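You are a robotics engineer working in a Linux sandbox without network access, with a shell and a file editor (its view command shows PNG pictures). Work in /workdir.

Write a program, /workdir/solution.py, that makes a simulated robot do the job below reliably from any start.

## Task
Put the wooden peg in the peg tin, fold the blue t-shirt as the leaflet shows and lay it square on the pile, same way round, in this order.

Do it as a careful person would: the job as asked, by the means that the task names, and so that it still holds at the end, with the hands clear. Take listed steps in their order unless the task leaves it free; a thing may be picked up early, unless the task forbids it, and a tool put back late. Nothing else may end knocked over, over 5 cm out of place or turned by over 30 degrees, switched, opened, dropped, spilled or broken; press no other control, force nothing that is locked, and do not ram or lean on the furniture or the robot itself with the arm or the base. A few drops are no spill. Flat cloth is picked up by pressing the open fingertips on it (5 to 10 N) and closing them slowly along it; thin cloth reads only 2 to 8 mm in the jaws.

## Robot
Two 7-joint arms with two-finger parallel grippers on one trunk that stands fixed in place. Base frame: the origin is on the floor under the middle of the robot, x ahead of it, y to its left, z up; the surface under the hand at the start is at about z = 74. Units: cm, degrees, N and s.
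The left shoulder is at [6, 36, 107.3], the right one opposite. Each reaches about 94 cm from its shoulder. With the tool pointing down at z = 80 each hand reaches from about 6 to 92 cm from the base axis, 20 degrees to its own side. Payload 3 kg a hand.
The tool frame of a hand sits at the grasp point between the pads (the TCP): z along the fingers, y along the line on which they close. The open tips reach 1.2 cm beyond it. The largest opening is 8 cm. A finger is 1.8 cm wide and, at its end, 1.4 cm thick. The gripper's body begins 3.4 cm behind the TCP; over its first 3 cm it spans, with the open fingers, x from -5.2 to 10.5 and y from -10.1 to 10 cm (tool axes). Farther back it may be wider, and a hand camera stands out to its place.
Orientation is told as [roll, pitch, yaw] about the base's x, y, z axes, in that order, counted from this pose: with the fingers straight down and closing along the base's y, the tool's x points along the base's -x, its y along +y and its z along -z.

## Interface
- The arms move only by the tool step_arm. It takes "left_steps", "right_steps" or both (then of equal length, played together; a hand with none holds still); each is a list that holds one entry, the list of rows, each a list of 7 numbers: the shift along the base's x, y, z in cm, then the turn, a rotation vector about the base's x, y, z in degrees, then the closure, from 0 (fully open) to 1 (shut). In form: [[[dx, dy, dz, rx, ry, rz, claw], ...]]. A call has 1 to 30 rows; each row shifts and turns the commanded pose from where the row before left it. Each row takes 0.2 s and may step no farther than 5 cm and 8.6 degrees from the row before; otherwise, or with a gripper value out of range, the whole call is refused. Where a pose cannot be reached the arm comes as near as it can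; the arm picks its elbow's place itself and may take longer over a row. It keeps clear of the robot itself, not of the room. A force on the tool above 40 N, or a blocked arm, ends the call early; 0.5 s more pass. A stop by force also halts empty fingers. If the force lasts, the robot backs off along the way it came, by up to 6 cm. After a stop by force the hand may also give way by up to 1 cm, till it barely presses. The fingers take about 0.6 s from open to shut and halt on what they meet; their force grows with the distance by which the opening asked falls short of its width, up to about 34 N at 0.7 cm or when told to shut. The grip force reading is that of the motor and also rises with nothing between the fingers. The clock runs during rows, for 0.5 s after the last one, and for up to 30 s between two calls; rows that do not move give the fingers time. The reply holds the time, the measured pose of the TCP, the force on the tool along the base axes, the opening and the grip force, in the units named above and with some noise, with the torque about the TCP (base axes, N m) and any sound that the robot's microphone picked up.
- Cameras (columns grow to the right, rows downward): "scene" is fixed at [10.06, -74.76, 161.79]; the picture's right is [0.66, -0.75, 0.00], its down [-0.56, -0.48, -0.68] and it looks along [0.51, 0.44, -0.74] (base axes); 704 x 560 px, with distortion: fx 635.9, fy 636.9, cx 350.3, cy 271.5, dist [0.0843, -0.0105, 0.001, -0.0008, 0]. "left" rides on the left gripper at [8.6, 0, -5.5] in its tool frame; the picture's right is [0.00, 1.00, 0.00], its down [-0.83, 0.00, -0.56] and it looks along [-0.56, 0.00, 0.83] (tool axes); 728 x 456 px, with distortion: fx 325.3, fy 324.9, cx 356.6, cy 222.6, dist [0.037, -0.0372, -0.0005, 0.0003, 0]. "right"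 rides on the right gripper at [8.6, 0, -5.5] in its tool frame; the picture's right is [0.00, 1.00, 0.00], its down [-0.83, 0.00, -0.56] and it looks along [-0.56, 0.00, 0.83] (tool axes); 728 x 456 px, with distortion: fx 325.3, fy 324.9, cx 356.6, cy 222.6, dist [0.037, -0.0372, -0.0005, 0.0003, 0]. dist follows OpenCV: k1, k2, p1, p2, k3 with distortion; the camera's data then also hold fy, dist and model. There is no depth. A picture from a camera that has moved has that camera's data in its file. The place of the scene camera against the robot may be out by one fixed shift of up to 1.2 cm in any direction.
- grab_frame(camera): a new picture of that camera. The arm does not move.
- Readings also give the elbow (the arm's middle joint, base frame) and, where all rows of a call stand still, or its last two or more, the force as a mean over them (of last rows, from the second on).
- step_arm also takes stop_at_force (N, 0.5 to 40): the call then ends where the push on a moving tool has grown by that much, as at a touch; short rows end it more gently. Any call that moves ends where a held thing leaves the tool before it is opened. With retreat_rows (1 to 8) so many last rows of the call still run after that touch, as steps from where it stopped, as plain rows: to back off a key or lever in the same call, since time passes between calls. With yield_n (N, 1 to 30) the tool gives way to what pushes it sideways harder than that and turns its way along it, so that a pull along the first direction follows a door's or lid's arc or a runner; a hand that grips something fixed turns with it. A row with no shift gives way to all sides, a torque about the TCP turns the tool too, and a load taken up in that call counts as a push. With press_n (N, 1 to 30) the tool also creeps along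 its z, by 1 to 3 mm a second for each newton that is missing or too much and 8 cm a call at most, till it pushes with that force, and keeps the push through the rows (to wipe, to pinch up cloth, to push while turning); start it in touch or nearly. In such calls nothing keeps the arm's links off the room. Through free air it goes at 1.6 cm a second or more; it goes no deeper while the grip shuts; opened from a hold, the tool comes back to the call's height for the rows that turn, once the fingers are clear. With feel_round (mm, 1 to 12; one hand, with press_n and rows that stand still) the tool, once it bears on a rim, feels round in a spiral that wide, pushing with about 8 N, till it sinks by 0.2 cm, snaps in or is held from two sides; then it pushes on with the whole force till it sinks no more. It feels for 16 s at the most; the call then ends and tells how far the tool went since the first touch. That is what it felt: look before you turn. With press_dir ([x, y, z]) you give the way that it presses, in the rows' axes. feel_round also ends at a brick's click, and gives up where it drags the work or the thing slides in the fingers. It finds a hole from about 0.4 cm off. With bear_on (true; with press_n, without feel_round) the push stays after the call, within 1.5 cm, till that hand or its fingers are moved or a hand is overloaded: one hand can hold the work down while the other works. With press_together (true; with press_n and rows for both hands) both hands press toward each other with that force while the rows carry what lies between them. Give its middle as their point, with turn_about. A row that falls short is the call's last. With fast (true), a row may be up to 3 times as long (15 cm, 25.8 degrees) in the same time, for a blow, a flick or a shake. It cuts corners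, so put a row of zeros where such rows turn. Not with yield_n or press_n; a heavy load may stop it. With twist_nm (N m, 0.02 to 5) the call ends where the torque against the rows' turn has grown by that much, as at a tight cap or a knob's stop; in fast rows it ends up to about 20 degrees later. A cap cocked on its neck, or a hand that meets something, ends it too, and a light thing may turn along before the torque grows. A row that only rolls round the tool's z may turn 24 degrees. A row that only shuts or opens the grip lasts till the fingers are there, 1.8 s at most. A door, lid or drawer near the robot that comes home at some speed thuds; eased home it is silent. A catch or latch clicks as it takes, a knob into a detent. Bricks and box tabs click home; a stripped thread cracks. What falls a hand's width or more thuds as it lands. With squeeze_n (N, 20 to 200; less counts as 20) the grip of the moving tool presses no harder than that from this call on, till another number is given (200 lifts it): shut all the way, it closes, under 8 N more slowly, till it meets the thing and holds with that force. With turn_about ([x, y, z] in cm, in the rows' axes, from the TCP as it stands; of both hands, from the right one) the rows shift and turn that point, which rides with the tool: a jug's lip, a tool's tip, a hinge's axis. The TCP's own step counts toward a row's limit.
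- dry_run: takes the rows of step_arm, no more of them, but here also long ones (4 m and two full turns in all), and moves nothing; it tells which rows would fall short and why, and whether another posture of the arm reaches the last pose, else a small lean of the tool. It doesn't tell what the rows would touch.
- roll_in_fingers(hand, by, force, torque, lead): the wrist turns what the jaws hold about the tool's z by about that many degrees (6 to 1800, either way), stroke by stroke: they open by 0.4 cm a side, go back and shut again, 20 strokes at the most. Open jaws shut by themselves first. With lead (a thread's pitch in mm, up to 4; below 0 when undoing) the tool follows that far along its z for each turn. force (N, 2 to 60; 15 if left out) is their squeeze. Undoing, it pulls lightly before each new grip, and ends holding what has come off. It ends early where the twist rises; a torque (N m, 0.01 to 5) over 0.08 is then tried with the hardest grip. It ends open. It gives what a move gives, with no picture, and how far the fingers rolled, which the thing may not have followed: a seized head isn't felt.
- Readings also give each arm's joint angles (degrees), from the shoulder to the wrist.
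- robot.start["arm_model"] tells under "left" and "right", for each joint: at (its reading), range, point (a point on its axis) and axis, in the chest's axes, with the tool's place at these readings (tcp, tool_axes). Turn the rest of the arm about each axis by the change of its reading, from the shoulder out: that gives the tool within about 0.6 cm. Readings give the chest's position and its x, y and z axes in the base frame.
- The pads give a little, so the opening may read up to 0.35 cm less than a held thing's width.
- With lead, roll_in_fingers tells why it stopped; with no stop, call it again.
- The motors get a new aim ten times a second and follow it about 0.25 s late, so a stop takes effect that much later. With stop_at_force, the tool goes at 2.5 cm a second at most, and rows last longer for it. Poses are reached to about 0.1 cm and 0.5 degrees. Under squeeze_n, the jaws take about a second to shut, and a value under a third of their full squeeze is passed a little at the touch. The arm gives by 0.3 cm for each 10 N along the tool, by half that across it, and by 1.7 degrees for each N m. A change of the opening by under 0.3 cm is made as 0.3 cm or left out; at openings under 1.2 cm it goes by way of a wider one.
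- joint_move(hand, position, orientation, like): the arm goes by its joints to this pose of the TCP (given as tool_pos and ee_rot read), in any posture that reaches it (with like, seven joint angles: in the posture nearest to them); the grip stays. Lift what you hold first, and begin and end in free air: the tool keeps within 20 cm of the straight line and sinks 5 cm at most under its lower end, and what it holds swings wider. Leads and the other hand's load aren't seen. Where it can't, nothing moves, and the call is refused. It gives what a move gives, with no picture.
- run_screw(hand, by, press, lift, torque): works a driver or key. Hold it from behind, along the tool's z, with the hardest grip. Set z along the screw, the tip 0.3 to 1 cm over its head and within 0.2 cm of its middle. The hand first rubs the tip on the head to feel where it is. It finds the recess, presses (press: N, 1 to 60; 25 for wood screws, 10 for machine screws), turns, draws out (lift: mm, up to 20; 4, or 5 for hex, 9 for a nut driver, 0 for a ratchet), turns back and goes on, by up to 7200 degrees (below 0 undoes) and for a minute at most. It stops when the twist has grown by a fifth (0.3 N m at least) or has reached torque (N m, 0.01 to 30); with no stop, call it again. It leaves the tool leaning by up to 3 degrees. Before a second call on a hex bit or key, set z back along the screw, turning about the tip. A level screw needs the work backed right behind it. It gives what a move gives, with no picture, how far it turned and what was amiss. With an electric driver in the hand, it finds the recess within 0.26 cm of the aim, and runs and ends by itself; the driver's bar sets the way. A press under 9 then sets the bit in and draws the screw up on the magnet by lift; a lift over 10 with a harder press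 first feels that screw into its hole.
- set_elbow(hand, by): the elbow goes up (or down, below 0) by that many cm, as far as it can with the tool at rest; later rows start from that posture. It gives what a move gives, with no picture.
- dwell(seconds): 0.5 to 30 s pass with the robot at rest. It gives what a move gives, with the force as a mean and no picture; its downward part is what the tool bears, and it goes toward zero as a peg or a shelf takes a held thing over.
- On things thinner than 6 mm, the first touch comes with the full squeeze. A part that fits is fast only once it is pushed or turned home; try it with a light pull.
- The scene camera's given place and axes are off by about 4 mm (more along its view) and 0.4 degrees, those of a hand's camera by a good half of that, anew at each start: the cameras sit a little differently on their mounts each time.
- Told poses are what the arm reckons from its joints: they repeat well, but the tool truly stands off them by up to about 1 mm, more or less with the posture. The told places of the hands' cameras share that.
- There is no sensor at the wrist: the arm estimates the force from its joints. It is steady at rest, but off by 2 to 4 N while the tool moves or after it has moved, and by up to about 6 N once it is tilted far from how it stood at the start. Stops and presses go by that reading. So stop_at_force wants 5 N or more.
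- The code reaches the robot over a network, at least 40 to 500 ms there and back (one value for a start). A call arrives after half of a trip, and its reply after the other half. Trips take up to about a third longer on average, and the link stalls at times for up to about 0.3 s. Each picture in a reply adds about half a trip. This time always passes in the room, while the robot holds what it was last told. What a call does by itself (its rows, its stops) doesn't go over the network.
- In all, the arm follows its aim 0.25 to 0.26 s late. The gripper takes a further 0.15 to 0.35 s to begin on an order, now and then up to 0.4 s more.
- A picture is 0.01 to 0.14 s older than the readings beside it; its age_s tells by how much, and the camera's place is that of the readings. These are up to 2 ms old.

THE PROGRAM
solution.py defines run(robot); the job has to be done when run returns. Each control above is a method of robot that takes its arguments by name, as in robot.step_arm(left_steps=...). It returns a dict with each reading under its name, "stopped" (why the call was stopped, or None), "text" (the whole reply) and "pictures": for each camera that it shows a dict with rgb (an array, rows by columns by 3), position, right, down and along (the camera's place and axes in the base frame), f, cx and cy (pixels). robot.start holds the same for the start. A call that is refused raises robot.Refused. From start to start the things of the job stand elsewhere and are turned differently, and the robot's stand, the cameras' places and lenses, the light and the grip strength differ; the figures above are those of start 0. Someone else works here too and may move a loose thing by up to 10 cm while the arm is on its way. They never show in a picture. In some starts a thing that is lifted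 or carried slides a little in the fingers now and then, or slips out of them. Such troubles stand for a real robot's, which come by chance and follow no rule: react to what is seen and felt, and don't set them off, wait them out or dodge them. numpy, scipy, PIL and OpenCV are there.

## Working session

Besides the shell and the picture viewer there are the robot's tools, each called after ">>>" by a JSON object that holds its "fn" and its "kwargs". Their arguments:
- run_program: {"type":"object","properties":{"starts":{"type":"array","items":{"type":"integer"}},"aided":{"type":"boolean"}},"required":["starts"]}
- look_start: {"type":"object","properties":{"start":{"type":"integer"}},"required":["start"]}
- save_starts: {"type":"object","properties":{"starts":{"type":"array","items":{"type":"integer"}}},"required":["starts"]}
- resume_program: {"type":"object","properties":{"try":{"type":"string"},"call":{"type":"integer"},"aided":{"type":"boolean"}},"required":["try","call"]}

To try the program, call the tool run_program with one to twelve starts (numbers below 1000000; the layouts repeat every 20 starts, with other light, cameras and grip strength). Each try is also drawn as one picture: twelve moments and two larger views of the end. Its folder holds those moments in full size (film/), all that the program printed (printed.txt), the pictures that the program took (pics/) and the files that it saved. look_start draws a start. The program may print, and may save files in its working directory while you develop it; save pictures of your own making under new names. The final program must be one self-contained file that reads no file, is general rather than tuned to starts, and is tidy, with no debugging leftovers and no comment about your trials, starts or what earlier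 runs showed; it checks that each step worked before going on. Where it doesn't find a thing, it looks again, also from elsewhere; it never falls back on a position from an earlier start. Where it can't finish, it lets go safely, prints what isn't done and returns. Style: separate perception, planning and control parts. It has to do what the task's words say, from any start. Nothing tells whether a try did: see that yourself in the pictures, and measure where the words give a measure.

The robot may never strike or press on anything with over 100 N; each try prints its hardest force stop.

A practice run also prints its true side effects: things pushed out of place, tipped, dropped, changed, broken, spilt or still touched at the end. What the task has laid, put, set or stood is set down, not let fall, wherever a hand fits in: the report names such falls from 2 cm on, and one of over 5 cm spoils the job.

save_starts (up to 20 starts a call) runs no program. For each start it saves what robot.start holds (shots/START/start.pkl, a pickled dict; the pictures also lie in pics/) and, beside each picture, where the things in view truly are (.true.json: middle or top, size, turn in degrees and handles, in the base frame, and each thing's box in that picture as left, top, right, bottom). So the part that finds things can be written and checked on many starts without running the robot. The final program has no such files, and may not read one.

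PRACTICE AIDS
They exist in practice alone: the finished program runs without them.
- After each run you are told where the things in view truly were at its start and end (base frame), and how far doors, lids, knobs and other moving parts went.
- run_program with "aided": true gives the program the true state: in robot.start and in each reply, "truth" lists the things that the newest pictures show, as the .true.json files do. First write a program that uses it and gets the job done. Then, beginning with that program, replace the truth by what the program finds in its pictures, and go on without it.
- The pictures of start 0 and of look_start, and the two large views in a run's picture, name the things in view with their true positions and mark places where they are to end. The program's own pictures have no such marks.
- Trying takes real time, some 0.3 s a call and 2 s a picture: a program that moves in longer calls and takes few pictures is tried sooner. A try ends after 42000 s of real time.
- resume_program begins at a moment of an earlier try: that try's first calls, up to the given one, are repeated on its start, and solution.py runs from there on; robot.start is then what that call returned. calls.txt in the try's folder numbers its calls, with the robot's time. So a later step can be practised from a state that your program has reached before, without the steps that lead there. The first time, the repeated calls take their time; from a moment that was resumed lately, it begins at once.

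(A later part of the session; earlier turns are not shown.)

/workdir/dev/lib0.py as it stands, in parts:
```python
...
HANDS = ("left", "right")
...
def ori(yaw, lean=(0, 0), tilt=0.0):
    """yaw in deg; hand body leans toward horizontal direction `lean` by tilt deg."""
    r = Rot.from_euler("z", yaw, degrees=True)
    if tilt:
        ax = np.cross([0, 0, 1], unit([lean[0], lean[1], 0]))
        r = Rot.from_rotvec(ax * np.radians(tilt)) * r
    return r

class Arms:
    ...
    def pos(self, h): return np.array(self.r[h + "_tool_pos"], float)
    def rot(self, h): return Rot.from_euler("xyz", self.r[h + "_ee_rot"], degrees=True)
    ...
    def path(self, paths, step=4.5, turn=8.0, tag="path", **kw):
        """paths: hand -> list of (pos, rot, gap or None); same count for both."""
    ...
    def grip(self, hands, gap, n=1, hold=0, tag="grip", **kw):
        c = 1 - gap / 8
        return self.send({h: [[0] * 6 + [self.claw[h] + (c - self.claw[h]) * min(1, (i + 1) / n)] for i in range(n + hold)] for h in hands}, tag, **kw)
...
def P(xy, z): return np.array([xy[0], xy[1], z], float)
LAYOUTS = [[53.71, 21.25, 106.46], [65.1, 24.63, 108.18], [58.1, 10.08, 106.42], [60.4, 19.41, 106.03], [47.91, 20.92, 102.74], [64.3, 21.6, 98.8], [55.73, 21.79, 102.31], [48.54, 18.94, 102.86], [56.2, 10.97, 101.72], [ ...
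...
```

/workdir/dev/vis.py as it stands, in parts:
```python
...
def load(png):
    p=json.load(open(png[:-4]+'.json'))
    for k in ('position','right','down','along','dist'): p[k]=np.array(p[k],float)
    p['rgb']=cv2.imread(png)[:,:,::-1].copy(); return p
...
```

View /workdir/tmp/m.png

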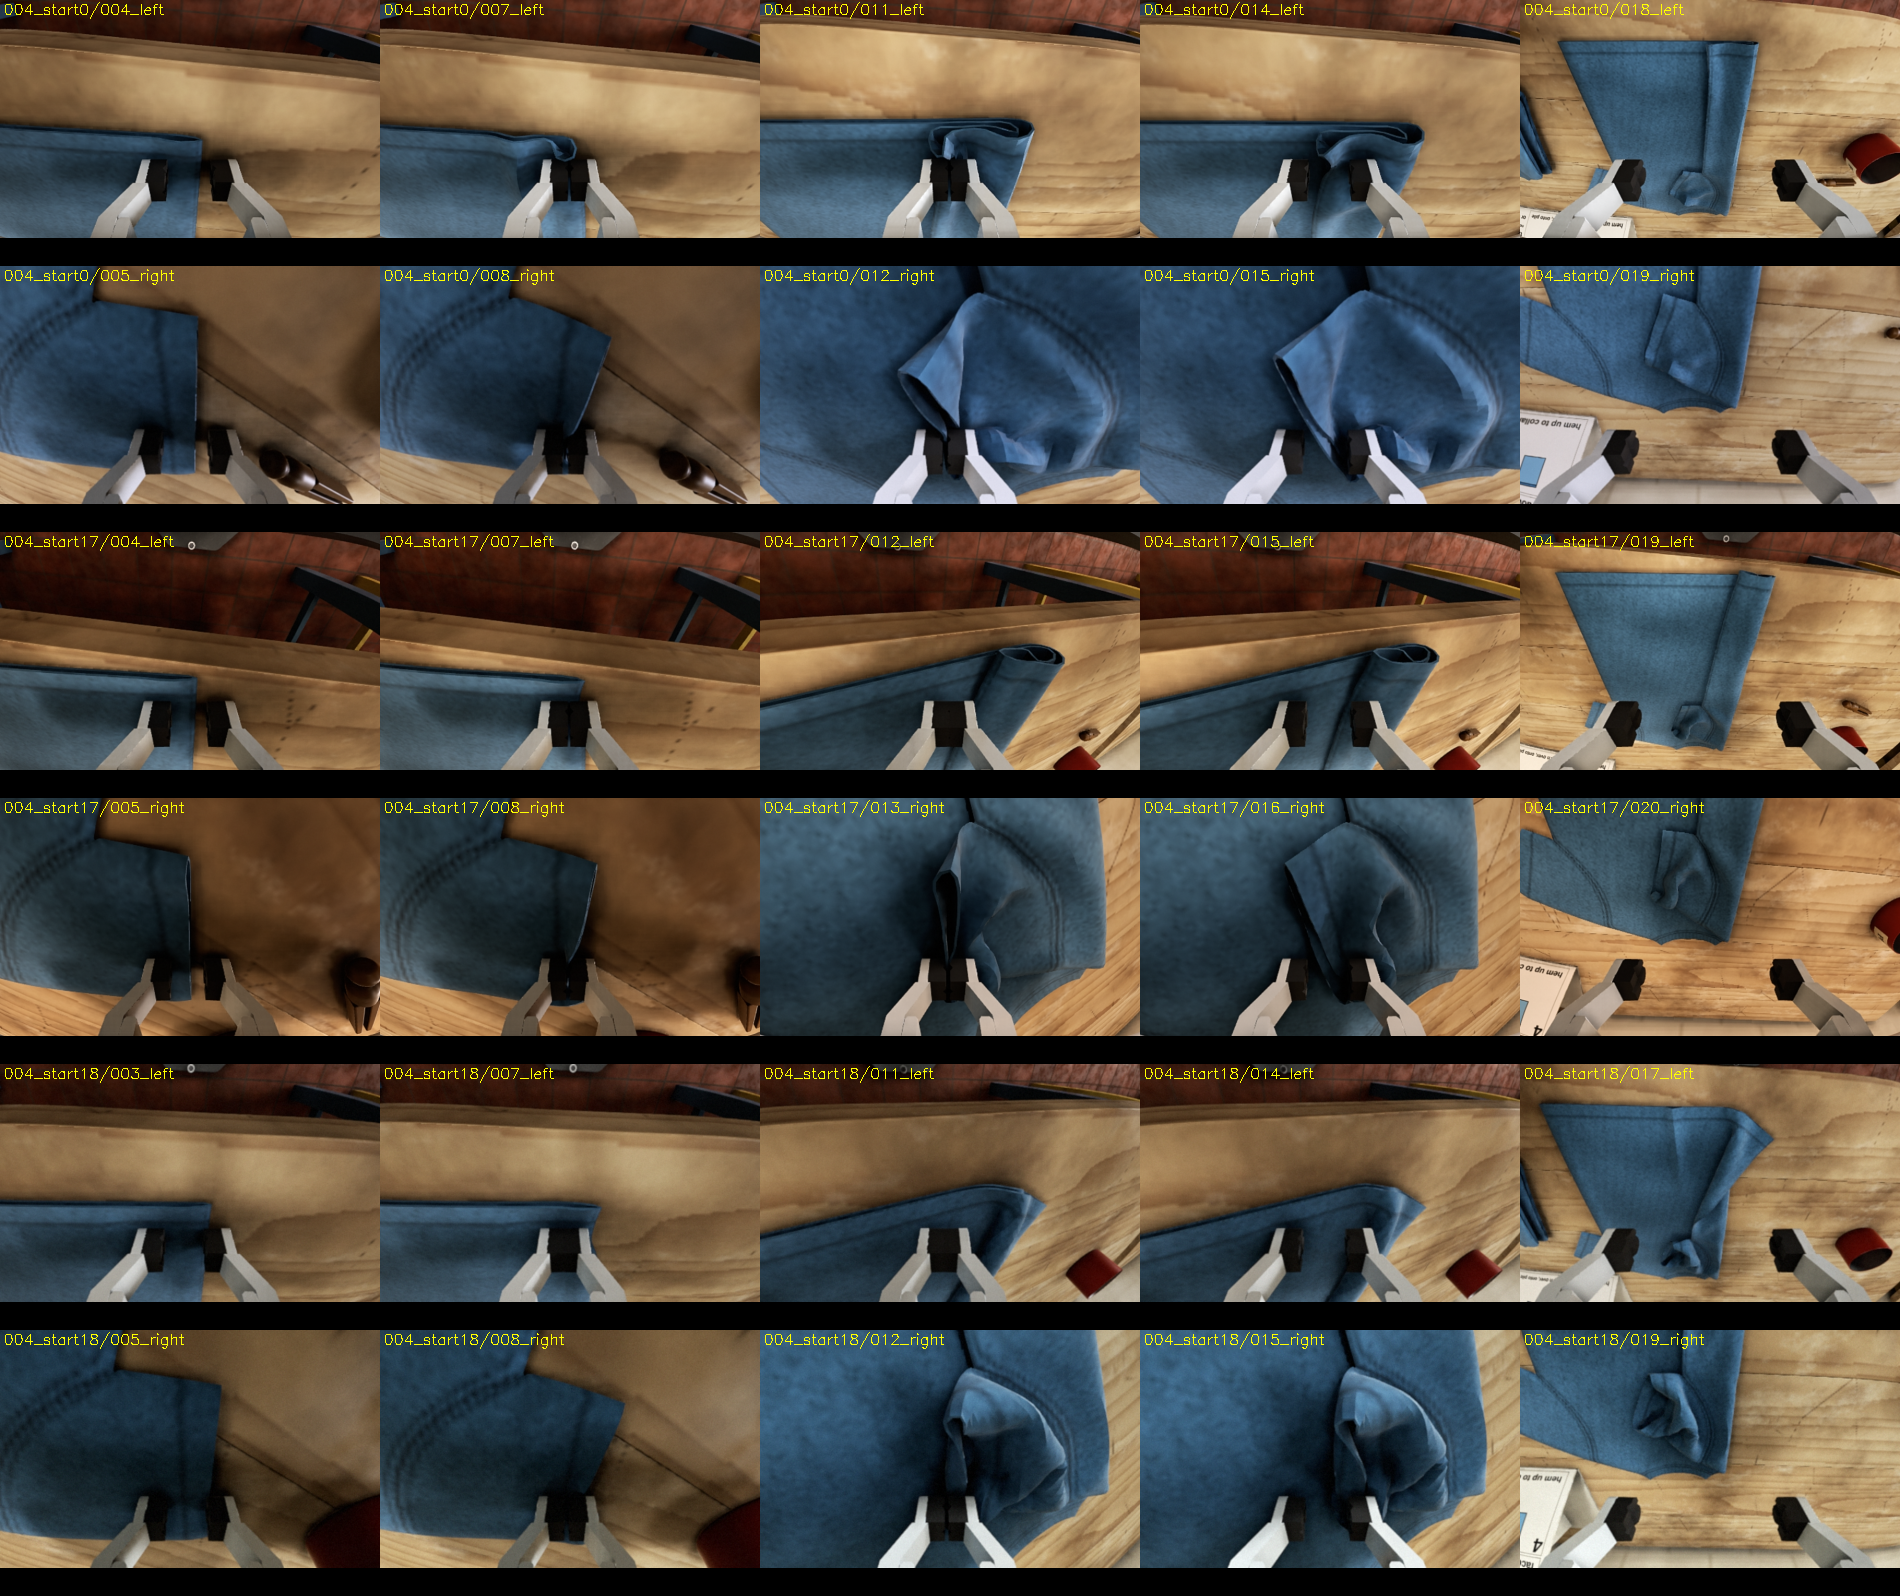

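```bash
cd /workdir; cat > dev/e3.py <<'EOF'
def dry(A, paths):
    rows = {}
    for h, pts in paths.items():
        p0, r0 = A.pos(h), A.rot(h); rows[h + "_steps"] = [[]]
        for p, r in pts:
            p = p0 if p is None else p; r = r0 if r is None else r
            rows[h + "_steps"][0].append([float(x) for x in [*(p - p0), *(r * r0.inv()).as_rotvec(degrees=True), 0.7]]); p0, r0 = p, r
    try:
        return A.robot.dry_run(**rows)
    except A.robot.Refused as e:
        return {"text": "REFUSED " + str(e)}
def run(robot):
    A = Arms(robot); out = open("log.txt", "w"); N = (None, None)
    for hx in (24, 32, 40):
        for hy in (-13, -19, -25):
            for ang in (4,):
                u = np.array([np.cos(np.radians(ang)), np.sin(np.radians(ang))]); v = np.array([-u[1], u[0]])
                S = lambda a, b: np.array([hx, hy]) + a * u + b * v
                rl = ori(ang, -v, 5); rr = ori(ang - 31, -v, 5)
                r = dry(A, {"right": [(P(S(30, -24), 95), rr), N, N, (P(S(30, -24), 75.4), rr), (P(S(30, -19), 83), rr), (P(S(30, -9), 86), ori(ang)), (P(S(30, 6), 77), ori(ang + 31))],
                            "left": [N, (P(S(2.5, -16), 85), rl), (P(S(2.5, -16), 75.4), rl), N, (P(S(2.5, -13), 79), rl), (P(S(2.5, -9), 80), ori(ang)), (P(S(2.5, -2), 77), ori(ang))]})
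                print("fold2", hx, hy, ang, {k: v for k, v in r.items() if k in ("text",)}, list(r), file=out)
    hx, hy = 26, -18
    for b in (6, 7):
        for t in (0, 10, 20):
            rl = ori(ang - 90, v, t); rr = ori(ang + 90, -v, t)
            r = dry(A, {"right": [(P(S(10, -20), 95), rr)] + [(P(S(a, -b), z), rr) for a, z in ((1, 80), (1, 75.5), (20, 92), (40, 77))],
                        "left": [(P(S(10, 20), 95), rl)] + [(P(S(a, b), z), rl) for a, z in ((1, 80), (1, 75.5), (20, 92), (40, 77))]})
            print("hem", b, t, r["text"], file=out)
    A.path({"left": [(P((45, -2), 95), None, None)], "right": [(P((45, -12), 95), None, None)]})
    print(A.r["text"], [(k, v) for k, v in A.r.items() if k not in robot.start], file=out)
    out.close()
EOF
cat dev/lib0.py dev/e3.py > solution.py
```

```text
(no output)
```

>>> {"fn": "run_program", "kwargs": {"starts": [6], "aided": true}}

```text
start 6: the program ran to its end; ended at 4 s after 16 calls; force stops 1, the hardest at 41 N; side effects: none; picture: runs/005_start6/film.png
truly, at the start (base frame, cm): wooden peg middle [36.1, 10.7, 74.8], turned -107.0 degrees; peg tin middle [53.6, 19.1, 76.5], turned -21.0 degrees; blue t-shirt middle [49.2, -14.4, 74.2], its own corners (two of the hem, then the upper outer ends) [[28.5, -34.0, 74.2], [24.1, -1.0, 74.2], [57.2, 12.1, 74.3], [63.9, -37.9, 74.3]], the middle of its top edge [69.3, -11.7, 74.2], 100% lying open
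truly, at the end (base frame, cm): wooden peg middle [36.1, 10.7, 74.8], turned -107.0 degrees; peg tin middle [53.6, 19.1, 76.5], turned -21.0 degrees; blue t-shirt middle [49.2, -14.4, 74.2], its own corners (two of the hem, then the upper outer ends) [[28.5, -34.0, 74.2], [24.1, -1.0, 74.2], [57.2, 12.1, 74.3], [63.9, -37.9, 74.3]], the middle of its top edge [69.3, -11.7, 74.2], 100% lying open
path       t=3.8 | l [48.14, 4.99, 97.21] [0.3, -0.1, 0.3] F[0.4, 1.8, -0.9] gap 7.99 gf 0 | r [48.71, -15.67, 97.51] [0.2, -0.1, -0.1] F[-0.8, -2.1, 0.3] gap 7.99 gf 0 stopped in row 7 (left hand): the force on the tool passed its limit at 41 N (the readings are from after the stop) (hand on the other arm); the commanded pose is now the measured one
```

```bash
cd /workdir; ls runs/005*; cat runs/005*/log.txt | cut -c1-900
```

```text
calls.txt
film
film.png
log.txt
pics
printed.txt
solution.py
fold2 24 -13 4 {'text': 'every row is in reach'} ['stopped', 'text', 'every row is in reach', 'truth', 'pictures']
fold2 24 -19 4 {'text': 'every row is in reach'} ['stopped', 'text', 'every row is in reach', 'truth', 'pictures']
fold2 24 -25 4 {'text': 'left hand would fall short: row 2, 3, 4 (row 2: the arm would meet the other arm; short by 2.1 cm and 0.0 degrees; another posture of the arm reaches the last pose)'} ['stopped', 'text', 'left hand would fall short', 'truth', 'pictures']
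fold2 32 -13 4 {'text': 'every row is in reach'} ['stopped', 'text', 'every row is in reach', 'truth', 'pictures']
fold2 32 -19 4 {'text': 'every row is in reach'} ['stopped', 'text', 'every row is in reach', 'truth', 'pictures']
fold2 32 -25 4 {'text': 'left hand would fall short: row 2, 3, 4, 5 (row 2: the arm is stretched; short by 4.3 cm and 0.0 degrees; another posture of the arm reaches the last pose)'} ['stopped', 'text', 'left hand would fall short', 'truth', 'pictures']
fold2 40 -13 4 {'text': 'every row is in reach'} ['stopped', 'text', 'every row is in reach', 'truth', 'pictures']
fold2 40 -19 4 {'text': 'left hand would fall short: row 2, 3, 4, 5 (row 2: the arm is stretched; short by 1.3 cm and 0.0 degrees; another posture of the arm reaches the last pose)'} ['stopped', 'text', 'left hand would fall short', 'truth', 'pictures']
fold2 40 -25 4 {'text': 'left hand would fall short: row 2, 3, 4, 5, 6 (row 2: the arm is stretched; short by 8.3 cm and 0.0 degrees; another posture of the arm reaches the last pose)'} ['stopped', 'text', 'left hand would fall short', 'truth', 'pictures']
hem 6 0 left hand would fall short: row 2 (row 2: the arm would meet the other arm; short by 7.7 cm and 0.0 degrees; another posture of the arm reaches the last pose)
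right hand would fall short: row 2 (row 2: the arm would meet the other arm; short by 6.9 cm and 0.0 degrees; another posture of the arm reaches the last pose)
hem 6 10 left hand would fall short: row 4 (row 4: the arm would meet the other arm; short by 24.1 cm and 0.0 degrees; another posture of the arm reaches the last pose)
right hand would fall short: row 2, 3, 4 (row 2: joint 4 at its end (1 is at the shoulder); short by 8.7 cm and 0.0 degrees; another posture of the arm reaches the last pose)
hem 6 20 right hand would fall short: row 2 (row 2: joint 4 at its end (1 is at the shoulder); short by 8.4 cm and 0.0 degrees; another posture of the arm reaches the last pose)
hem 7 0 left hand would fall short: row 2 (row 2: the arm would meet the other arm; short by 6.0 cm and 0.0 degrees; another posture of the arm reaches the last pose)
right hand would fall short: row 2 (row 2: joint 4 at its end (1 is at the shoulder); short by 7.1 cm and 0.0 degrees; another posture of the arm reaches the last pose)
hem 7 10 left hand would fall short: row 4 (row 4: the arm would meet the other arm; short by 20.0 cm and 0.0 degrees; another posture of the arm reaches the last pose)
right hand would fall short: row 2, 3, 4 (row 2: joint 4 at its end (1 is at the shoulder); short by 8.6 cm and 0.0 degrees; another posture of the arm reaches the last pose)
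hem 7 20 right hand would fall short: row 2 (row 2: joint 4 at its end (1 is at the shoulder); short by 8.1 cm and 0.0 degrees; another posture of the arm reaches the last pose)
t: 3.8
left_tool_pos: [48.14, 4.99, 97.21]
left_ee_rot: [0.3, -0.1, 0.3]
left_wrist_force: [0.4, 1.8, -0.9]
left_ft_torque: [-0.21, 0.16, 0.04]
left_finger_gap: 7.99
left_finger_force: 0.1
left_joint angles: [-26.0, 7.2, 62.8, 130.1, -9.1, 47.1, 43.2]
left_elbow: [16.1, 32.81, 138.19]
right_tool_pos: [48.71, -15.67, 97.51]
right_ee_rot: [0.2, -0.1, -0.1]
right_wrist_force: [-0.8, -2.1, 0.3]
right_ft_torque: [0.1, -0.11, 0.2]
right_finger_gap: 7.99
right_finger_force: 0.0
right_joint angles: [14.5, -5.0, 10.9, 139.9, 1.6, 44.9, 24.3]
right_elbow: [10.71, -33.2, 139.5]
left joints allow a turn about the tool's z of: [290.0, -70.0]
right joints allow a turn about the tool's z of: [90.0, -230.0]
chest position: [-0.0, -0.0, 107.3]
chest axes: [[1.0, -0.0001, 0.0002], [0.0001, 1.0, 0.0], [-0.0002, 0.0, 1.0]]
stops so far: 1, the hardest at 41 N
stopped in row 7 (left hand): the force on the tool passed its limit at 41 N (the readings are from after the stop) (hand on the other arm); the commanded pose is now the measured one [("left joints allow a turn about the tool's z of", [290.0, -70.0]), ("right joints allow a turn about the tool's z of", [90.0, -230.0]), ('stops so far', '1, the hardest at 41 N'), ('stopped in row 7 (left hand)', 'the force on the tool passed its limit at 41 N (the readings are from after the stop) (hand on the other arm); the commanded pose is now the measured one')]
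```

```bash
cd /workdir; mkdir -p src; cat > src/a_geom.py <<'EOF'
"""Put the peg in its tin, fold the t-shirt as the leaflet shows and lay it on the pile.

Units are cm, degrees and N, in the robot's base frame. The file has five parts:
geometry, perception, planning, control and the job itself.
"""
from dataclasses import dataclass, replace

import cv2
import numpy as np
from scipy.spatial.transform import Rotation

LEFT, RIGHT = HANDS = ("left", "right")
TABLE_Z = 74.0
MAX_GAP = 8.0
TIP_REACH = 1.2  # how far the fingertips stand beyond the TCP
SHOULDER = {LEFT: np.array([6.0, 36.0]), RIGHT: np.array([6.0, -36.0])}


class JobError(Exception):
    """A step could not be done."""


# ---------------------------------------------------------------- geometry

def heading(angle):
    """The horizontal unit vector at this angle from the base's x."""
    return np.array([np.cos(np.radians(angle)), np.sin(np.radians(angle))])


def bearing(vector):
    return float(np.degrees(np.arctan2(vector[1], vector[0])))


def wrap(angle, period=360.0):
    return (angle + period / 2) % period - period / 2


def above(xy, height):
    """The point at this height over the table."""
    return np.array([xy[0], xy[1], TABLE_Z + height])


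def attitude(yaw, lean=(0.0, 0.0)):
    """Fingers down at this yaw, with the hand leant toward `lean` by its length in degrees."""
    return (Rotation.from_rotvec([-lean[1], lean[0], 0.0], degrees=True)
            * Rotation.from_euler("z", yaw, degrees=True))


@dataclass(frozen=True)
class Frame:
    """Axes on the table: `a` runs along the angle, `b` to the left of it."""
    origin: np.ndarray
    angle: float

    def vector(self, a, b):
        return a * heading(self.angle) + b * heading(self.angle + 90)

    def point(self, a, b):
        return self.origin + self.vector(a, b)

    def local(self, xy):
        return (xy - self.origin) @ np.column_stack([self.vector(1, 0), self.vector(0, 1)])

    def world(self, ab):
        return self.origin + np.asarray(ab) @ np.array([self.vector(1, 0), self.vector(0, 1)])

    def moved(self, a, b, turn=0.0):
        return Frame(self.point(a, b), self.angle + turn)


@dataclass(frozen=True)
class Pose:
    """A hand's place, given by the point between its fingertips; no gap keeps the grip."""
    tip: np.ndarray
    rot: Rotation
    gap: float = None

    @property
    def tcp(self):
        return self.tip + self.rot.apply([0.0, 0.0, TIP_REACH])

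    def shifted(self, xy=(0.0, 0.0), up=0.0):
        return replace(self, tip=self.tip + [xy[0], xy[1], up])

    def at_height(self, height):
        return replace(self, tip=above(self.tip, height))

    def opened(self, gap):
        return replace(self, gap=gap)


EOF
cat > src/b_see.py <<'EOF'
# -------------------------------------------------------------- perception

PIXEL = 0.1  # size of a pixel in the top views


def project(picture, points):
    """The pixels at which points appear, and whether the camera can see them."""
    rays = points - np.asarray(picture["position"])
    depth = np.maximum(rays @ np.asarray(picture["along"]), 1e-3)
    x = rays @ np.asarray(picture["right"]) / depth
    y = rays @ np.asarray(picture["down"]) / depth
    k1, k2, p1, p2, k3 = picture.get("dist", np.zeros(5))
    r2 = np.minimum(x * x + y * y, 2.2)
    radial = 1 + r2 * (k1 + r2 * (k2 + r2 * k3))
    col = picture["cx"] + picture["f"] * (x * radial + 2 * p1 * x * y + p2 * (r2 + 2 * x * x))
    row = picture["cy"] + picture.get("fy", picture["f"]) * (
        y * radial + p1 * (r2 + 2 * y * y) + 2 * p2 * x * y)
    rows, cols = picture["rgb"].shape[:2]
    return col, row, (col > 0) & (col < cols - 1) & (row > 0) & (row < rows - 1)


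def blueness(rgb):
    rgb = rgb.astype(np.float32)
    return (rgb[..., 2] - rgb[..., 0]) / (rgb.sum(axis=-1) + 20)


class TopView:
    """A picture redrawn as seen from straight above, true for things at one height."""

    def __init__(self, picture, frame, a_range, b_range, height, pixel=PIXEL):
        self.frame, self.pixel = frame, pixel
        self.corner = np.array([a_range[0], b_range[0]])
        grid = np.stack(np.meshgrid(np.arange(*a_range, pixel), np.arange(*b_range, pixel)), -1)
        points = np.dstack([frame.world(grid), np.full(grid.shape[:2], TABLE_Z + height)])
        col, row, self.seen = project(picture, points)
        self.rgb = cv2.remap(np.ascontiguousarray(picture["rgb"], np.uint8),
                             col.astype(np.float32), row.astype(np.float32), cv2.INTER_LINEAR)

    def world(self, pixels):
        return self.frame.world(self.corner + self.pixel * np.asarray(pixels, float))

    def blue(self):
        return (blueness(cv2.GaussianBlur(self.rgb, (0, 0), 1.0)) > 0.0) & self.seen

    def outlines(self, mask, least_area, thinnest=0.5):
        """The outlines of a mask's patches on the table, largest first."""
        size = int(thinnest / self.pixel) | 1
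        mask = cv2.morphologyEx(mask.astype(np.uint8), cv2.MORPH_OPEN,
                                cv2.getStructuringElement(cv2.MORPH_ELLIPSE, (size, size)))
        contours, _ = cv2.findContours(mask, cv2.RETR_EXTERNAL, cv2.CHAIN_APPROX_NONE)
        return [self.world(c[:, 0]) for c in sorted(contours, key=cv2.contourArea, reverse=True)
                if cv2.contourArea(c) * self.pixel ** 2 >= least_area]


def area(outline):
    return cv2.contourArea(outline.astype(np.float32))


def centroid(outline):
    m = cv2.moments(outline.astype(np.float32))
    return np.array([m["m10"], m["m01"]]) / m["m00"]


def without_fingers(picture):
    """A hand camera's picture with the wide open fingers painted out."""
    rgb = np.array(picture["rgb"], np.uint8)
    finger = np.array([[0.31, 0.20], [0.66, 0.20], [1.25, 0.80], [0.50, 0.80], [0.31, 0.52]])
    for side in (1, -1):
        corners = finger * [side, 1] * picture["f"] + [picture["cx"], picture["cy"]]
        cv2.fillPoly(rgb, [corners.astype(np.int32)], (128, 110, 90))
    return {**picture, "rgb": rgb}


def blue_patches(picture, centre, height, reach=40.0, pixel=PIXEL):
    """The outlines of garment-sized blue patches, the one nearest to `centre` first."""
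    view = TopView(picture, Frame(centre, 0.0), (-reach, reach), (-reach, reach), height, pixel)
    patches = view.outlines(view.blue(), least_area=150.0)
    return sorted(patches, key=lambda patch: np.linalg.norm(centroid(patch) - centre))


@dataclass(frozen=True)
class Edge:
    """A straight edge: one coordinate as a function of the other."""
    offset: float
    slope: float

    def at(self, place):
        return self.offset + self.slope * place

    @property
    def angle(self):
        return float(np.degrees(np.arctan(self.slope)))


def fit_edge(along, across, span, side):
    """The line through the outermost points on one side (+1 or -1), untroubled by a few bumps."""
    places, values = [], []
    for place in np.arange(span[0], span[1] + 0.01, 0.5):
        near = np.abs(along - place) < 0.12
        if near.any():
            places.append(place)
            values.append(side * np.max(side * across[near]))
    if len(places) < 4:
        raise JobError("an edge of the cloth isn't where it should be")
    places, values = np.array(places), np.array(values)
    i, j = np.triu_indices(len(places), max(1, len(places) // 3))
    slope = np.median((values[j] - values[i]) / (places[j] - places[i]))
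    return Edge(float(np.median(values - slope * places)), float(slope))


@dataclass(frozen=True)
class Garment:
    """An outline with its axes: from the middle of the lower edge toward the collar."""
    outline: np.ndarray
    frame: Frame

    @property
    def points(self):
        return self.frame.local(self.outline)

    @property
    def length(self):
        return float(self.points[:, 0].max())

    def side_edge(self, side, part=(0.08, 0.5)):
        a, b = self.points.T
        return fit_edge(a, b, np.multiply(part, self.length), side)

    def lower_edge(self, span=(-7.0, 7.0)):
        a, b = self.points.T
        return fit_edge(b, a, span, -1)

    def width(self, part=(0.08, 0.5)):
        middle = np.mean(part) * self.length
        return self.side_edge(1, part).at(middle) - self.side_edge(-1, part).at(middle)

    def cuff(self, side):
        """The outer tip of a sleeve and the edge of its opening."""
        a, b = self.points.T
        tip = np.median(a[side * b > np.max(side * b) - 0.2])
        return tip, fit_edge(a, b, (tip - 7.0, tip - 1.5), side)

    def squared(self, part=(0.08, 0.5)):
        """The same garment with its axes laid midway between its side edges."""
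        garment = self
        for _ in range(3):
            left, right = garment.side_edge(1, part), garment.side_edge(-1, part)
            garment = garment.with_axis((left.offset + right.offset) / 2,
                                        (left.angle + right.angle) / 2)
        return garment

    def squared_to_side(self, side, half_width):
        """The same garment with its axes laid half a width from one side edge."""
        garment = self
        for _ in range(3):
            edge = garment.side_edge(side)
            garment = garment.with_axis(edge.offset - side * half_width, edge.angle)
        return garment

    def with_axis(self, offset, turn):
        turned = replace(self, frame=self.frame.moved(0.0, offset, turn))
        return replace(self, frame=turned.frame.moved(turned.lower_edge().offset, 0.0))


def garment_along(outline, angle):
    """A garment with rough axes through its middle at this angle."""
    frame = Frame(centroid(outline), angle)
    return Garment(outline, frame.moved(frame.local(outline)[:, 0].min(), 0.0))


def flat_shirt(outline):
    """A spread shirt: its axis is its mirror line, and its sleeves are at the collar's end."""
    centre, sample = centroid(outline), outline[::max(1, len(outline) // 200)]

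    def mismatch(angle):
        points = Frame(centre, angle).local(sample)
        return np.linalg.norm(points[:, None] - points * [1, -1], axis=2).min(axis=1).mean()

    angle = min(np.arange(-90.0, 90.0, 2.0), key=mismatch)
    a, b = Frame(centre, angle).local(outline).T
    return garment_along(outline, angle if a[np.argmax(np.abs(b))] > 0 else angle + 180).squared()


def red_print(picture, outline, height):
    """The middle of the red print within an outline, or None."""
    view = TopView(picture, Frame(centroid(outline), 0.0), (-16, 16), (-16, 16), height)
    rgb = view.rgb.astype(np.float32)
    red = rgb[..., 0] > 1.1 * (rgb[..., 1] + rgb[..., 2]) + 5
    for patch in view.outlines(red, least_area=12.0):
        if cv2.pointPolygonTest(outline.astype(np.float32), tuple(centroid(patch)), False) > 0:
            return centroid(patch)
    return None


def folded_shirt(outline, print_middle):
    """A folded shirt, face up: its print lies toward the fold, away from the collar."""
    _, size, angle = cv2.minAreaRect(outline.astype(np.float32))
    angle += 90 * (size[0] < size[1])
    if heading(angle) @ (centroid(outline) - print_middle) < 0:
        angle += 180
    return garment_along(outline, wrap(angle)).squared((0.15, 0.75))


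def cloth_edge_offset(picture, point, outward, height):
    """How far beyond `point`, in the direction `outward`, the cloth ends; None if unseen."""
    view = TopView(picture, Frame(point, outward), (-2.5, 2.5), (-0.8, 0.8), height, 0.05)
    share = view.blue().mean(axis=0)
    if share[:4].mean() < 0.7 or share[-4:].mean() > 0.3:
        return None
    return float(view.corner[0] + view.pixel * share.sum())


EOF
cat > src/d_ctl.py <<'EOF'
# ----------------------------------------------------------------- control

class Arms:
    """Moves the hands and keeps the newest readings."""

    MAX_ROWS = 30

    def __init__(self, robot):
        self.robot = robot
        self.readings = dict(robot.start)
        self.asked_gap = {hand: self.gap(hand) if self.gap(hand) > 1.8 else 0.0 for hand in HANDS}

    def gap(self, hand):
        return min(float(self.readings[hand + "_finger_gap"]), MAX_GAP)

    def pose(self, hand):
        rot = Rotation.from_euler("xyz", self.readings[hand + "_ee_rot"], degrees=True)
        return Pose(self.readings[hand + "_tool_pos"] - rot.apply([0.0, 0.0, TIP_REACH]), rot)

    def picture(self, camera):
        return self.robot.grab_frame(camera=camera)["pictures"][camera]

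    def send(self, rows, **options):
        """Plays rows of (shift, turn, gap) for each hand; returns why it was stopped, if it was."""
        for first in range(0, len(next(iter(rows.values()))), self.MAX_ROWS):
            steps = {}
            for hand, all_rows in rows.items():
                part = all_rows[first:first + self.MAX_ROWS]
                steps[hand + "_steps"] = [[[float(x) for x in (*shift, *turn, 1 - gap / MAX_GAP)]
                                           for shift, turn, gap in part]]
                self.asked_gap[hand] = part[-1][2]
            reply = self.robot.step_arm(**steps, **options)
            self.readings.update(reply)
            if reply["stopped"]:
                return reply["stopped"]
        return None

    def rows_along(self, paths, step, turn):
        """Rows that take each hand through its poses, the hands keeping in step."""
        here = {hand: self.pose(hand).opened(self.asked_gap[hand]) for hand in paths}
        rows = {hand: [] for hand in paths}
        for poses in zip(*paths.values()):
            legs = {}
            for hand, pose in zip(paths, poses):
                pose = pose.opened(here[hand].gap if pose.gap is None else pose.gap)
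                legs[hand] = (pose.tcp - here[hand].tcp,
                              (pose.rot * here[hand].rot.inv()).as_rotvec(degrees=True), pose.gap)
                here[hand] = pose
            count = int(np.ceil(max(max(np.linalg.norm(shift) / step, np.linalg.norm(spin) / turn, 1)
                                    for shift, spin, _ in legs.values())))
            for hand, (shift, spin, gap) in legs.items():
                rows[hand] += [(shift / count, spin / count, gap)] * count
        return rows

    def follow(self, paths, step=4.5, turn=8.0):
        """Takes each hand through its list of poses and checks that it arrived."""
        stopped = self.send(self.rows_along(paths, step, turn))
        if stopped:
            raise JobError(stopped)
        for hand, path in paths.items():
            if np.linalg.norm(self.pose(hand).tip - path[-1].tip) > 1.5:
                raise JobError(f"the {hand} hand didn't get where it was sent")

    def set_gap(self, hands, gap):
        self.send({hand: [(np.zeros(3), np.zeros(3), gap)] for hand in hands})

    def press(self, hands, force, rows=5):
        """Lets the fingertips creep down till they press with this force."""
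        self.send({hand: [(np.zeros(3), np.zeros(3), self.asked_gap[hand])] * rows
                   for hand in hands}, press_n=force)

    def pinch(self, pinches, force):
        """Sweeps each outer finger up to the inner one, which stays pressed on the cloth."""
        count = int(max(pinch.gap for pinch in pinches.values()) / 0.45)
        rows = {}
        for hand, pinch in pinches.items():
            shift = np.append(-heading(pinch.outward) * (pinch.gap - 0.4) / 2 / count, 0.0)
            rows[hand] = [(shift, np.zeros(3), pinch.gap * (1 - (i + 1) / count))
                          for i in range(count)] + [(np.zeros(3), np.zeros(3), 0.0)] * 2
        self.send(rows, press_n=force)


EOF
cat > src/c_plan.py <<'EOF'
# ---------------------------------------------------------------- planning

V = dict(bite=2.4, lean=5.0, f=9.5, hem_bite=2.6, hem_lean=8.0, splay=12.0, hem_b=6.5, hem_short=2.0,
         pk_bite=3.5, pk_lean=9.0, lay="drape", lay_lean=0.0, arc=0.8, hem_arc=0.75)


@dataclass(frozen=True)
class Pinch:
    """A grip on a cloth's edge: one finger on the cloth, the other on the table beside it."""
    edge: np.ndarray  # the point of the edge that is taken
    outward: float    # the direction from the cloth over that edge
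    bite: float       # how much cloth goes between the fingers
    thickness: float  # how high the cloth lies there
    rot: Rotation

    @property
    def gap(self):
        return self.bite + 0.8

    @property
    def held(self):
        """The point of the cloth that ends at the fingertips."""
        return self.edge - self.bite * heading(self.outward)

    def pose(self, clearance):
        middle = self.held + heading(self.outward) * self.gap / 2
        return Pose(above(middle, self.thickness + clearance), self.rot, self.gap)


def viewing_pose(centre, height, yaw=0.0):
    """The pose in which a hand's camera is at this height over a point and looks down on it."""
    rot = attitude(yaw, 20.0 * heading(yaw))
    return Pose(above(centre, height) - rot.apply([-8.6, 0.0, 5.5 + TIP_REACH]), rot, MAX_GAP)


def side_pinches(shirt, side):
    """The left hand takes the side seam near the hem, the right hand the cuff."""
    tip, cuff = shirt.cuff(side)
    pinches = {}
    for hand, a, edge in ((LEFT, 2.5, shirt.side_edge(side)), (RIGHT, tip - 3.0, cuff)):
        yaw = shirt.frame.angle + edge.angle
        outward = yaw + 90 * side
        pinches[hand] = Pinch(shirt.frame.point(a, edge.at(a)), outward, V["bite"], 0.4,
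                              attitude(yaw, V["lean"] * heading(outward)))
    return pinches


def side_fold_path(frame, pinch, crease):
    """An arch that takes a pinched edge to its mirror image in the crease at b = `crease`."""
    a, b = frame.local(pinch.held)
    slant = wrap(pinch.outward - 90 - frame.angle, 180.0)
    path = []
    for part in np.linspace(0, 1, 13)[1:]:
        cos, sin = heading(180 * part)
        tip = above(frame.point(a, crease + (b - crease) * cos),
                    0.3 + V["arc"] * abs(b - crease) * sin + 1.2 * part)
        path.append(Pose(tip, attitude(frame.angle + slant * cos,
                                       V["lean"] * (1 - part) * heading(pinch.outward))))
    return path


def hem_attitude(frame, side, lean):
    return attitude(frame.angle - 90 * side, frame.vector(lean, V["splay"] * side))


def hem_pinches(strip):
    hem = strip.lower_edge()
    return {hand: Pinch(strip.frame.point(hem.at(V["hem_b"] * side), V["hem_b"] * side),
                        strip.frame.angle + 180, V["hem_bite"], 1.2,
                        hem_attitude(strip.frame, side, -V["hem_lean"]))
            for hand, side in ((LEFT, 1), (RIGHT, -1))}


def hem_fold_path(strip, pinch):
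    start, b = strip.frame.local(pinch.held)
    end = strip.length - V["hem_short"] - pinch.bite
    radius = (end - start) / 2
    path = []
    for part in np.linspace(0, 1, 19)[1:]:
        cos, sin = heading(180 * part)
        tip = above(strip.frame.point(start + radius * (1 - cos), b),
                    0.5 + V["hem_arc"] * radius * sin ** 1.3 + 2.2 * part)
        path.append(Pose(tip, hem_attitude(strip.frame, np.sign(b), -V["hem_lean"] * (1 - part))))
    return path


EOF
cat > src/e_job.py <<'EOF'
# ----------------------------------------------------------------- the job

PARK = Pose(above((32.0, 24.0), 22.0), attitude(0.0), MAX_GAP)


def look_at_cloth(arms, centre, height, thickness, also=None):
    arms.follow({RIGHT: [viewing_pose(centre - [0.16 * height, 0], height)], **(also or {})})
    picture = without_fingers(arms.picture(RIGHT))
    return picture, blue_patches(picture, centre, thickness)[0]


def take(arms, pinches, order, rows=5):
    for hand in order:
        arms.follow({hand: [pinches[hand].pose(9.0).opened(MAX_GAP)]})
    arms.follow({hand: [pinch.pose(2.5).opened(MAX_GAP)] for hand, pinch in pinches.items()})
    for hand, pinch in pinches.items():
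        offset = cloth_edge_offset(arms.picture(hand), pinch.edge, pinch.outward, pinch.thickness / 2)
        note("edge offset", hand, offset)
        if offset is not None:
            pinches[hand] = replace(pinch, edge=pinch.edge + offset * heading(pinch.outward))
    arms.follow({hand: [pinch.pose(c) for c in (2.2, 1.8, 1.4, 0.8)] + [pinch.pose(0.5 - 0.4 * pinch.thickness)] for hand, pinch in pinches.items()})
    arms.press(pinches, 7.0, rows)
    snap(arms, *pinches)
    arms.pinch(pinches, 7.0)
    snap(arms, *pinches)
    return pinches


def let_go(arms, hands, onward, gap=2.5, up=0.0):
    snap(arms, *hands)
    arms.set_gap(hands, gap)
    arms.follow({hand: [arms.pose(hand).shifted(onward * k, z) for k, z in ((0.5, up), (1, up), (1, 4), (1, 8))] for hand in hands})


def fold_side(arms, shirt, side):
    pinches = take(arms, side_pinches(shirt, side), (RIGHT, LEFT))
    arms.follow({hand: side_fold_path(shirt.frame, pinch, side * V["f"]) for hand, pinch in pinches.items()}, step=3.0)
    let_go(arms, HANDS, shirt.frame.vector(0, -3.0 * side))
    arms.follow({LEFT: [PARK]})


def slide(arms, frame, goal):
    spots = {LEFT: (3.5, 6.0), RIGHT: (36.0, 6.0)}
    def pose(f, hand, height):
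        return Pose(above(f.point(*spots[hand]), height), attitude(f.angle), 1.5)
    for hand in (RIGHT, LEFT):
        arms.follow({hand: [pose(frame, hand, 9.0)]})
    arms.follow({hand: [pose(frame, hand, 3.0), pose(frame, hand, 1.2)] for hand in HANDS})
    arms.press(HANDS, 5.0)
    arms.send(arms.rows_along({hand: [pose(goal, hand, arms.pose(hand).tip[2] - TABLE_Z)] for hand in HANDS}, 1.2, 3), press_n=5.0)
    arms.follow({hand: [pose(goal, hand, 9.0)] for hand in HANDS})
    arms.follow({LEFT: [PARK]})


def job(robot):
    arms = Arms(robot)
    arms.follow({LEFT: [PARK], RIGHT: [viewing_pose((42.0, -30.0), 58.0)]})
    picture = without_fingers(arms.picture(RIGHT))
    patches = sorted(blue_patches(picture, np.array([52.0, -35.0]), 0.3, 55.0, 0.2), key=area)
    shirt = flat_shirt(patches[-1])
    show("survey", picture, shirt, 0.3)
    pile_at = [centroid(p) for p in blue_patches(picture, np.array([50.0, -60.0]), 3.0, 30.0, 0.2) if red_print(picture, p, 3.0) is not None][0]
    half = shirt.width() / 2
    fold_side(arms, shirt, 1)
    picture, outline = look_at_cloth(arms, shirt.frame.point(22, -3), 46, 0.4)
    shirt = Garment(outline, shirt.frame).squared_to_side(-1, half)
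    show("fold1", picture, shirt, 0.4)
    goal = Frame(np.array([35.0, -15.0]), 4.0)
    slide(arms, shirt.frame, goal)
    picture, outline = look_at_cloth(arms, goal.point(22, -3), 46, 0.4)
    shirt = Garment(outline, goal).squared_to_side(-1, half)
    show("slid", picture, shirt, 0.4)
    fold_side(arms, shirt, -1)
    picture, outline = look_at_cloth(arms, pile_at + [4, 0], 40, 3.4)
    pile = folded_shirt(outline, red_print(picture, outline, 3.4))
    show("pile", picture, pile, 3.4)
    picture, outline = look_at_cloth(arms, goal.point(22, 0), 46, 0.7)
    strip = Garment(outline, shirt.frame).squared((0.08, 0.85))
    show("fold2", picture, strip, 0.7)
    pinches = hem_pinches(strip)
    arms.follow({hand: [pinches[hand].pose(12.0).shifted(strip.frame.vector(4, 9 * side)).opened(MAX_GAP)] for hand, side in ((LEFT, 1), (RIGHT, -1))})
    pinches = take(arms, pinches, ())
    paths = {hand: hem_fold_path(strip, pinch) for hand, pinch in pinches.items()}
    arms.follow({hand: path[:9] for hand, path in paths.items()}, step=3.5)
    snap(arms, "scene")
    arms.follow({hand: path[9:] for hand, path in paths.items()}, step=3.5)
    let_go(arms, HANDS, strip.frame.vector(3.0, 0))
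    arms.follow({LEFT: [arms.pose(LEFT).shifted((-5, 14), 8)]})
    picture, outline = look_at_cloth(arms, strip.frame.point(36, 0), 38, 1.3, {LEFT: [PARK]})
    packet = garment_along(outline, strip.frame.angle).squared((0.15, 0.75))
    show("fold3", picture, packet, 1.3)

    f = packet.frame
    pinch = Pinch(f.origin, f.angle + 180, V["pk_bite"], 2.4, attitude(f.angle + 90, f.vector(-V["pk_lean"], 0)))
    pinch = take(arms, {RIGHT: pinch}, (RIGHT,), 7)[RIGHT]
    hang = packet.length - pinch.bite
    path = []
    for part in np.linspace(0, 1, 9)[1:]:
        cos, sin = heading(90 * part)
        path.append(Pose(above(f.point(pinch.bite + 0.7 * hang * (1 - cos), 0), 0.6 + hang * sin), attitude(f.angle + 90, f.vector(-V["pk_lean"] * (1 - part), 0))))
    path.append(path[-1].at_height(hang + 8))
    arms.follow({RIGHT: path}, step=2.5)
    snap(arms, "scene", RIGHT)
    g, top = pile.frame, 4.2
    a0 = pile.length + (2.5 if V["lay"] == "drape" else 0.0)
    here = arms.pose(RIGHT)
    arms.follow({RIGHT: [Pose(above(here.tip[:2] * (1 - k) + g.point(a0, 0) * k - [9 * np.sin(np.pi * k), 0], hang + 8), attitude((f.angle + 90) * (1 - min(1, 1.25 * k)) + (g.angle - 90) * min(1, 1.25 * k))) for k in (1 - np.cos(np.linspace(0, np.pi, 30)[1:])) / 2]})
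    snap(arms, "scene", RIGHT)
    z0 = top + hang - (2.0 if V["lay"] == "drape" else -0.5)
    path = [Pose(above(g.point(a0, 0), z0), attitude(g.angle - 90))]
    for part in np.linspace(0, 1, 13)[1:]:
        cos, sin = heading(90 * part)
        k = 0.5
        path.append(Pose(above(g.point(a0 + (pinch.bite - a0) * (k * sin + (1 - k) * part), 0), top + 1.8 + (z0 - top - 1.8) * (k * cos + (1 - k) * (1 - part))),
                         attitude(g.angle - 90, g.vector(-V["lay_lean"] * part, 0))))
    arms.follow({RIGHT: path[:6]}, step=2.0)
    snap(arms, "scene")
    arms.follow({RIGHT: path[6:]}, step=2.0)
    snap(arms, "scene")
    let_go(arms, (RIGHT,), g.vector(-4.5, 0), 4.0, 0.8)
    picture, outline = look_at_cloth(arms, pile_at + [4, 0], 40, 4.6)
    show("end", picture, pile, 5.2)
    snap(arms, "scene")


def run(robot):
    job(robot)
EOF
cat > dev/debug.py <<'EOF'


# ======== development only
import traceback, pickle
_log = open("log.txt", "w")
_shots = []
def note(*a):
    print(*a, file=_log, flush=True)
def snap(arms, *cams):
    for c in cams:
        _shots.append(0)
        cv2.imwrite("s%02d_%s.jpg" % (len(_shots), c), np.asarray(arms.picture(c)["rgb"])[:, :, ::-1])
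_n = [0]
def show(name, picture, g, height):
    L = g.length
    ar, br = ((-5, 50), (-28, 28)) if L > 32 else ((-5, 29), (-17, 17))
    v = TopView(picture, g.frame, ar, br, height, (br[1] - br[0]) / 480)
    im = v.rgb.copy()
    for p in ((g.points - v.corner) / v.pixel).round().astype(int)[::6]: cv2.circle(im, (int(p[0]), int(p[1])), 0, (255, 255, 0))
    for b in (-9.3, 0, 9.3):
        y = int((b - br[0]) / v.pixel); im[y, ::6] = 255
    im = np.ascontiguousarray(im.transpose(1, 0, 2)[::-1, ::-1, ::-1])
    _n[0] += 1
    cv2.imwrite("o%02d_%s.jpg" % (_n[0], name), im)
    try:
        part = (0.08, 0.5) if name in ("survey",) else (0.1, 0.85)
        l, r = g.side_edge(1, part), g.side_edge(-1, (0.08, 0.5) if name in ("fold1", "slid") else part)
        note("SHOW", name, np.round(g.frame.origin, 2), "ang %.1f len %.2f left %.2f..%.2f right %.2f..%.2f hemang %.1f" % (g.frame.angle, L, l.at(0), l.at(L), r.at(0), r.at(L), g.lower_edge().angle))
    except JobError as e: note("SHOW", name, e)
_send = Arms.send
def _logged(self, rows, **o):
    s = _send(self, rows, **o); r = self.readings
    who = [f.name for f in traceback.extract_stack()[-4:-1]]
    note("t=%.1f" % r["t"], "/".join(who), *["| %s %s %s F%s gap %.2f gf %.0f q%s" % (h[0], np.round(self.pose(h).tip, 1).tolist(), np.round(r[h + "_ee_rot"]).astype(int).tolist(), np.round(r[h + "_wrist_force"]).astype(int).tolist(), r[h + "_finger_gap"], r[h + "_finger_force"], np.round(r[h + "_joint angles"]).astype(int).tolist()) for h in rows])
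    extra = [l for l in r["text"].split("\n") if not l.startswith(("t:", "left_", "right_", "chest", "left joints", "right joints"))]
    if extra: note("   !!", extra)
    return s
Arms.send = _logged
_run = run
def run(robot):
    k = int(np.argmin(np.linalg.norm(np.array(LAYOUTS) - robot.start["left_tool_pos"], axis=1)))
    if "V" in globals(): V.update(VARIANTS.get(k, {}))
    note("layout", k, VARIANTS.get(k, {}))
    try:
        _run(robot)
    except Exception as e:
        note(traceback.format_exc()); print("EXC", repr(e)[:200])
EOF
grep '^LAYOUTS' dev/lib0.py >> dev/debug.py
cat > dev/variants.py <<'EOF'
VARIANTS = {0: {}, 1: dict(bite=2.0, hem_bite=2.2, pk_bite=3.0, lay="touch"), 2: dict(bite=2.8, hem_bite=3.0, pk_bite=4.2, lay_lean=25.0),
            4: dict(hem_lean=5.0, lay="touch", pk_lean=5.0), 9: dict(lean=7.0, hem_lean=11.0, lay_lean=25.0, pk_lean=13.0), 16: dict(lay="touch", lay_lean=35.0, arc=0.7, hem_arc=0.6),
            7: dict(splay=8.0, lay_lean=40.0), 13: dict(hem_b=6.0, splay=15.0, lay_lean=20.0, pk_bite=2.5)}
EOF
cat > dev/mk.sh <<'EOF'
cd /workdir; cat src/*.py dev/debug.py dev/variants.py > solution.py; python3 -m py_compile solution.py; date
EOF
sh dev/mk.sh
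cat > tmp/a.py <<'EOF'
import sys,os; sys.path.insert(0,'/workdir'); sys.path.insert(0,'/workdir/dev'); os.chdir('/workdir/tmp')
from solution import *
import vis,time
for i in (1,2,15):
    d=pickle.load(open(f'../shots/{i}/start.pkl','rb')); t=time.time()
    p=d['pictures']['scene']; ps=sorted(blue_patches(p,np.array([52.,-35]),0.3,55,0.2),key=area)
    s=flat_shirt(ps[-1]); print(s.frame,s.length,s.width(),s.cuff(1),s.cuff(-1),time.time()-t); show('survey',p,s,.3)
    for o in blue_patches(p, np.array([50.0, -60.0]), 3.0, 30.0, 0.2):
        r=red_print(p,o,3.0)
        if r is not None: g=folded_shirt(o,r); print(g.frame,g.length,g.width())
    pi=side_pinches(s,-1); side_fold_path(s.frame,pi[RIGHT],-9.5); hem_fold_path(s,hem_pinches(s)[LEFT])
EOF
python3 tmp/a.py
```

```text
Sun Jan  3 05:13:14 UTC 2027
Frame(origin=array([ 22.67476826, -21.18771137]), angle=np.float64(3.5214706911635347)) 44.732164876910225 32.888553871098 (np.float64(33.759082672848876), Edge(offset=4.292624347586383, slope=0.6372557254148496)) (np.float64(33.50877143023804), Edge(offset=-5.674609235065751, slope=-0.6035206340326025)) 0.11961555480957031
Frame(origin=array([ 54.15994134, -72.20383623]), angle=112.66960784925266) 22.68705129315704 20.9059147016119
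Frame(origin=array([ 26.18615616, -26.46309664]), angle=np.float64(1.5820526738830165)) 45.386088809684736 33.43978368857891 (np.float64(34.253762506169096), Edge(offset=4.682473223356499, slope=0.63268995127591)) (np.float64(34.10658053737707), Edge(offset=-5.041947265780147, slope=-0.627379806856899)) 0.11151719093322754
Frame(origin=array([ 40.97738353, -62.913873  ]), angle=-18.3063370064656) 22.322828020781085 17.64724242157455
Frame(origin=array([ 26.6403235 , -19.80432408]), angle=np.float64(4.278537689039415)) 44.500971241930245 33.016572103046045 (np.float64(33.39139171357899), Edge(offset=5.015791973305429, slope=0.6290394058875375)) (np.float64(33.63033792660249), Edge(offset=-4.89229349270861, slope=-0.6268026797304533)) 0.10527181625366211
Frame(origin=array([ 39.74625818, -59.9803901 ]), angle=-7.426161322256713) 21.888669829266146 17.48613647666818
```

```bash
cd /workdir; python3 - <<'EOF'
import re
s=open('src/b_see.py').read()
s=s.replace('''    _, size, angle = cv2.minAreaRect(outline.astype(np.float32))
    angle += 90 * (size[0] < size[1])
    if heading(angle) @ (centroid(outline) - print_middle) < 0:
        angle += 180
    return garment_along(outline, wrap(angle)).squared((0.15, 0.75))''','''    toward_collar = bearing(centroid(outline) - print_middle)
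    box_angle = cv2.minAreaRect(outline.astype(np.float32))[2]
    angle = toward_collar + wrap(box_angle - toward_collar, 90.0)
    return garment_along(outline, angle).squared((0.15, 0.75))''')
open('src/b_see.py','w').write(s)
EOF
sed -i 's/above((32.0, 24.0), 22.0)/above((42.0, 26.0), 22.0)/' src/e_job.py; sh dev/mk.sh
```

```text
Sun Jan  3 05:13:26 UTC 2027
```

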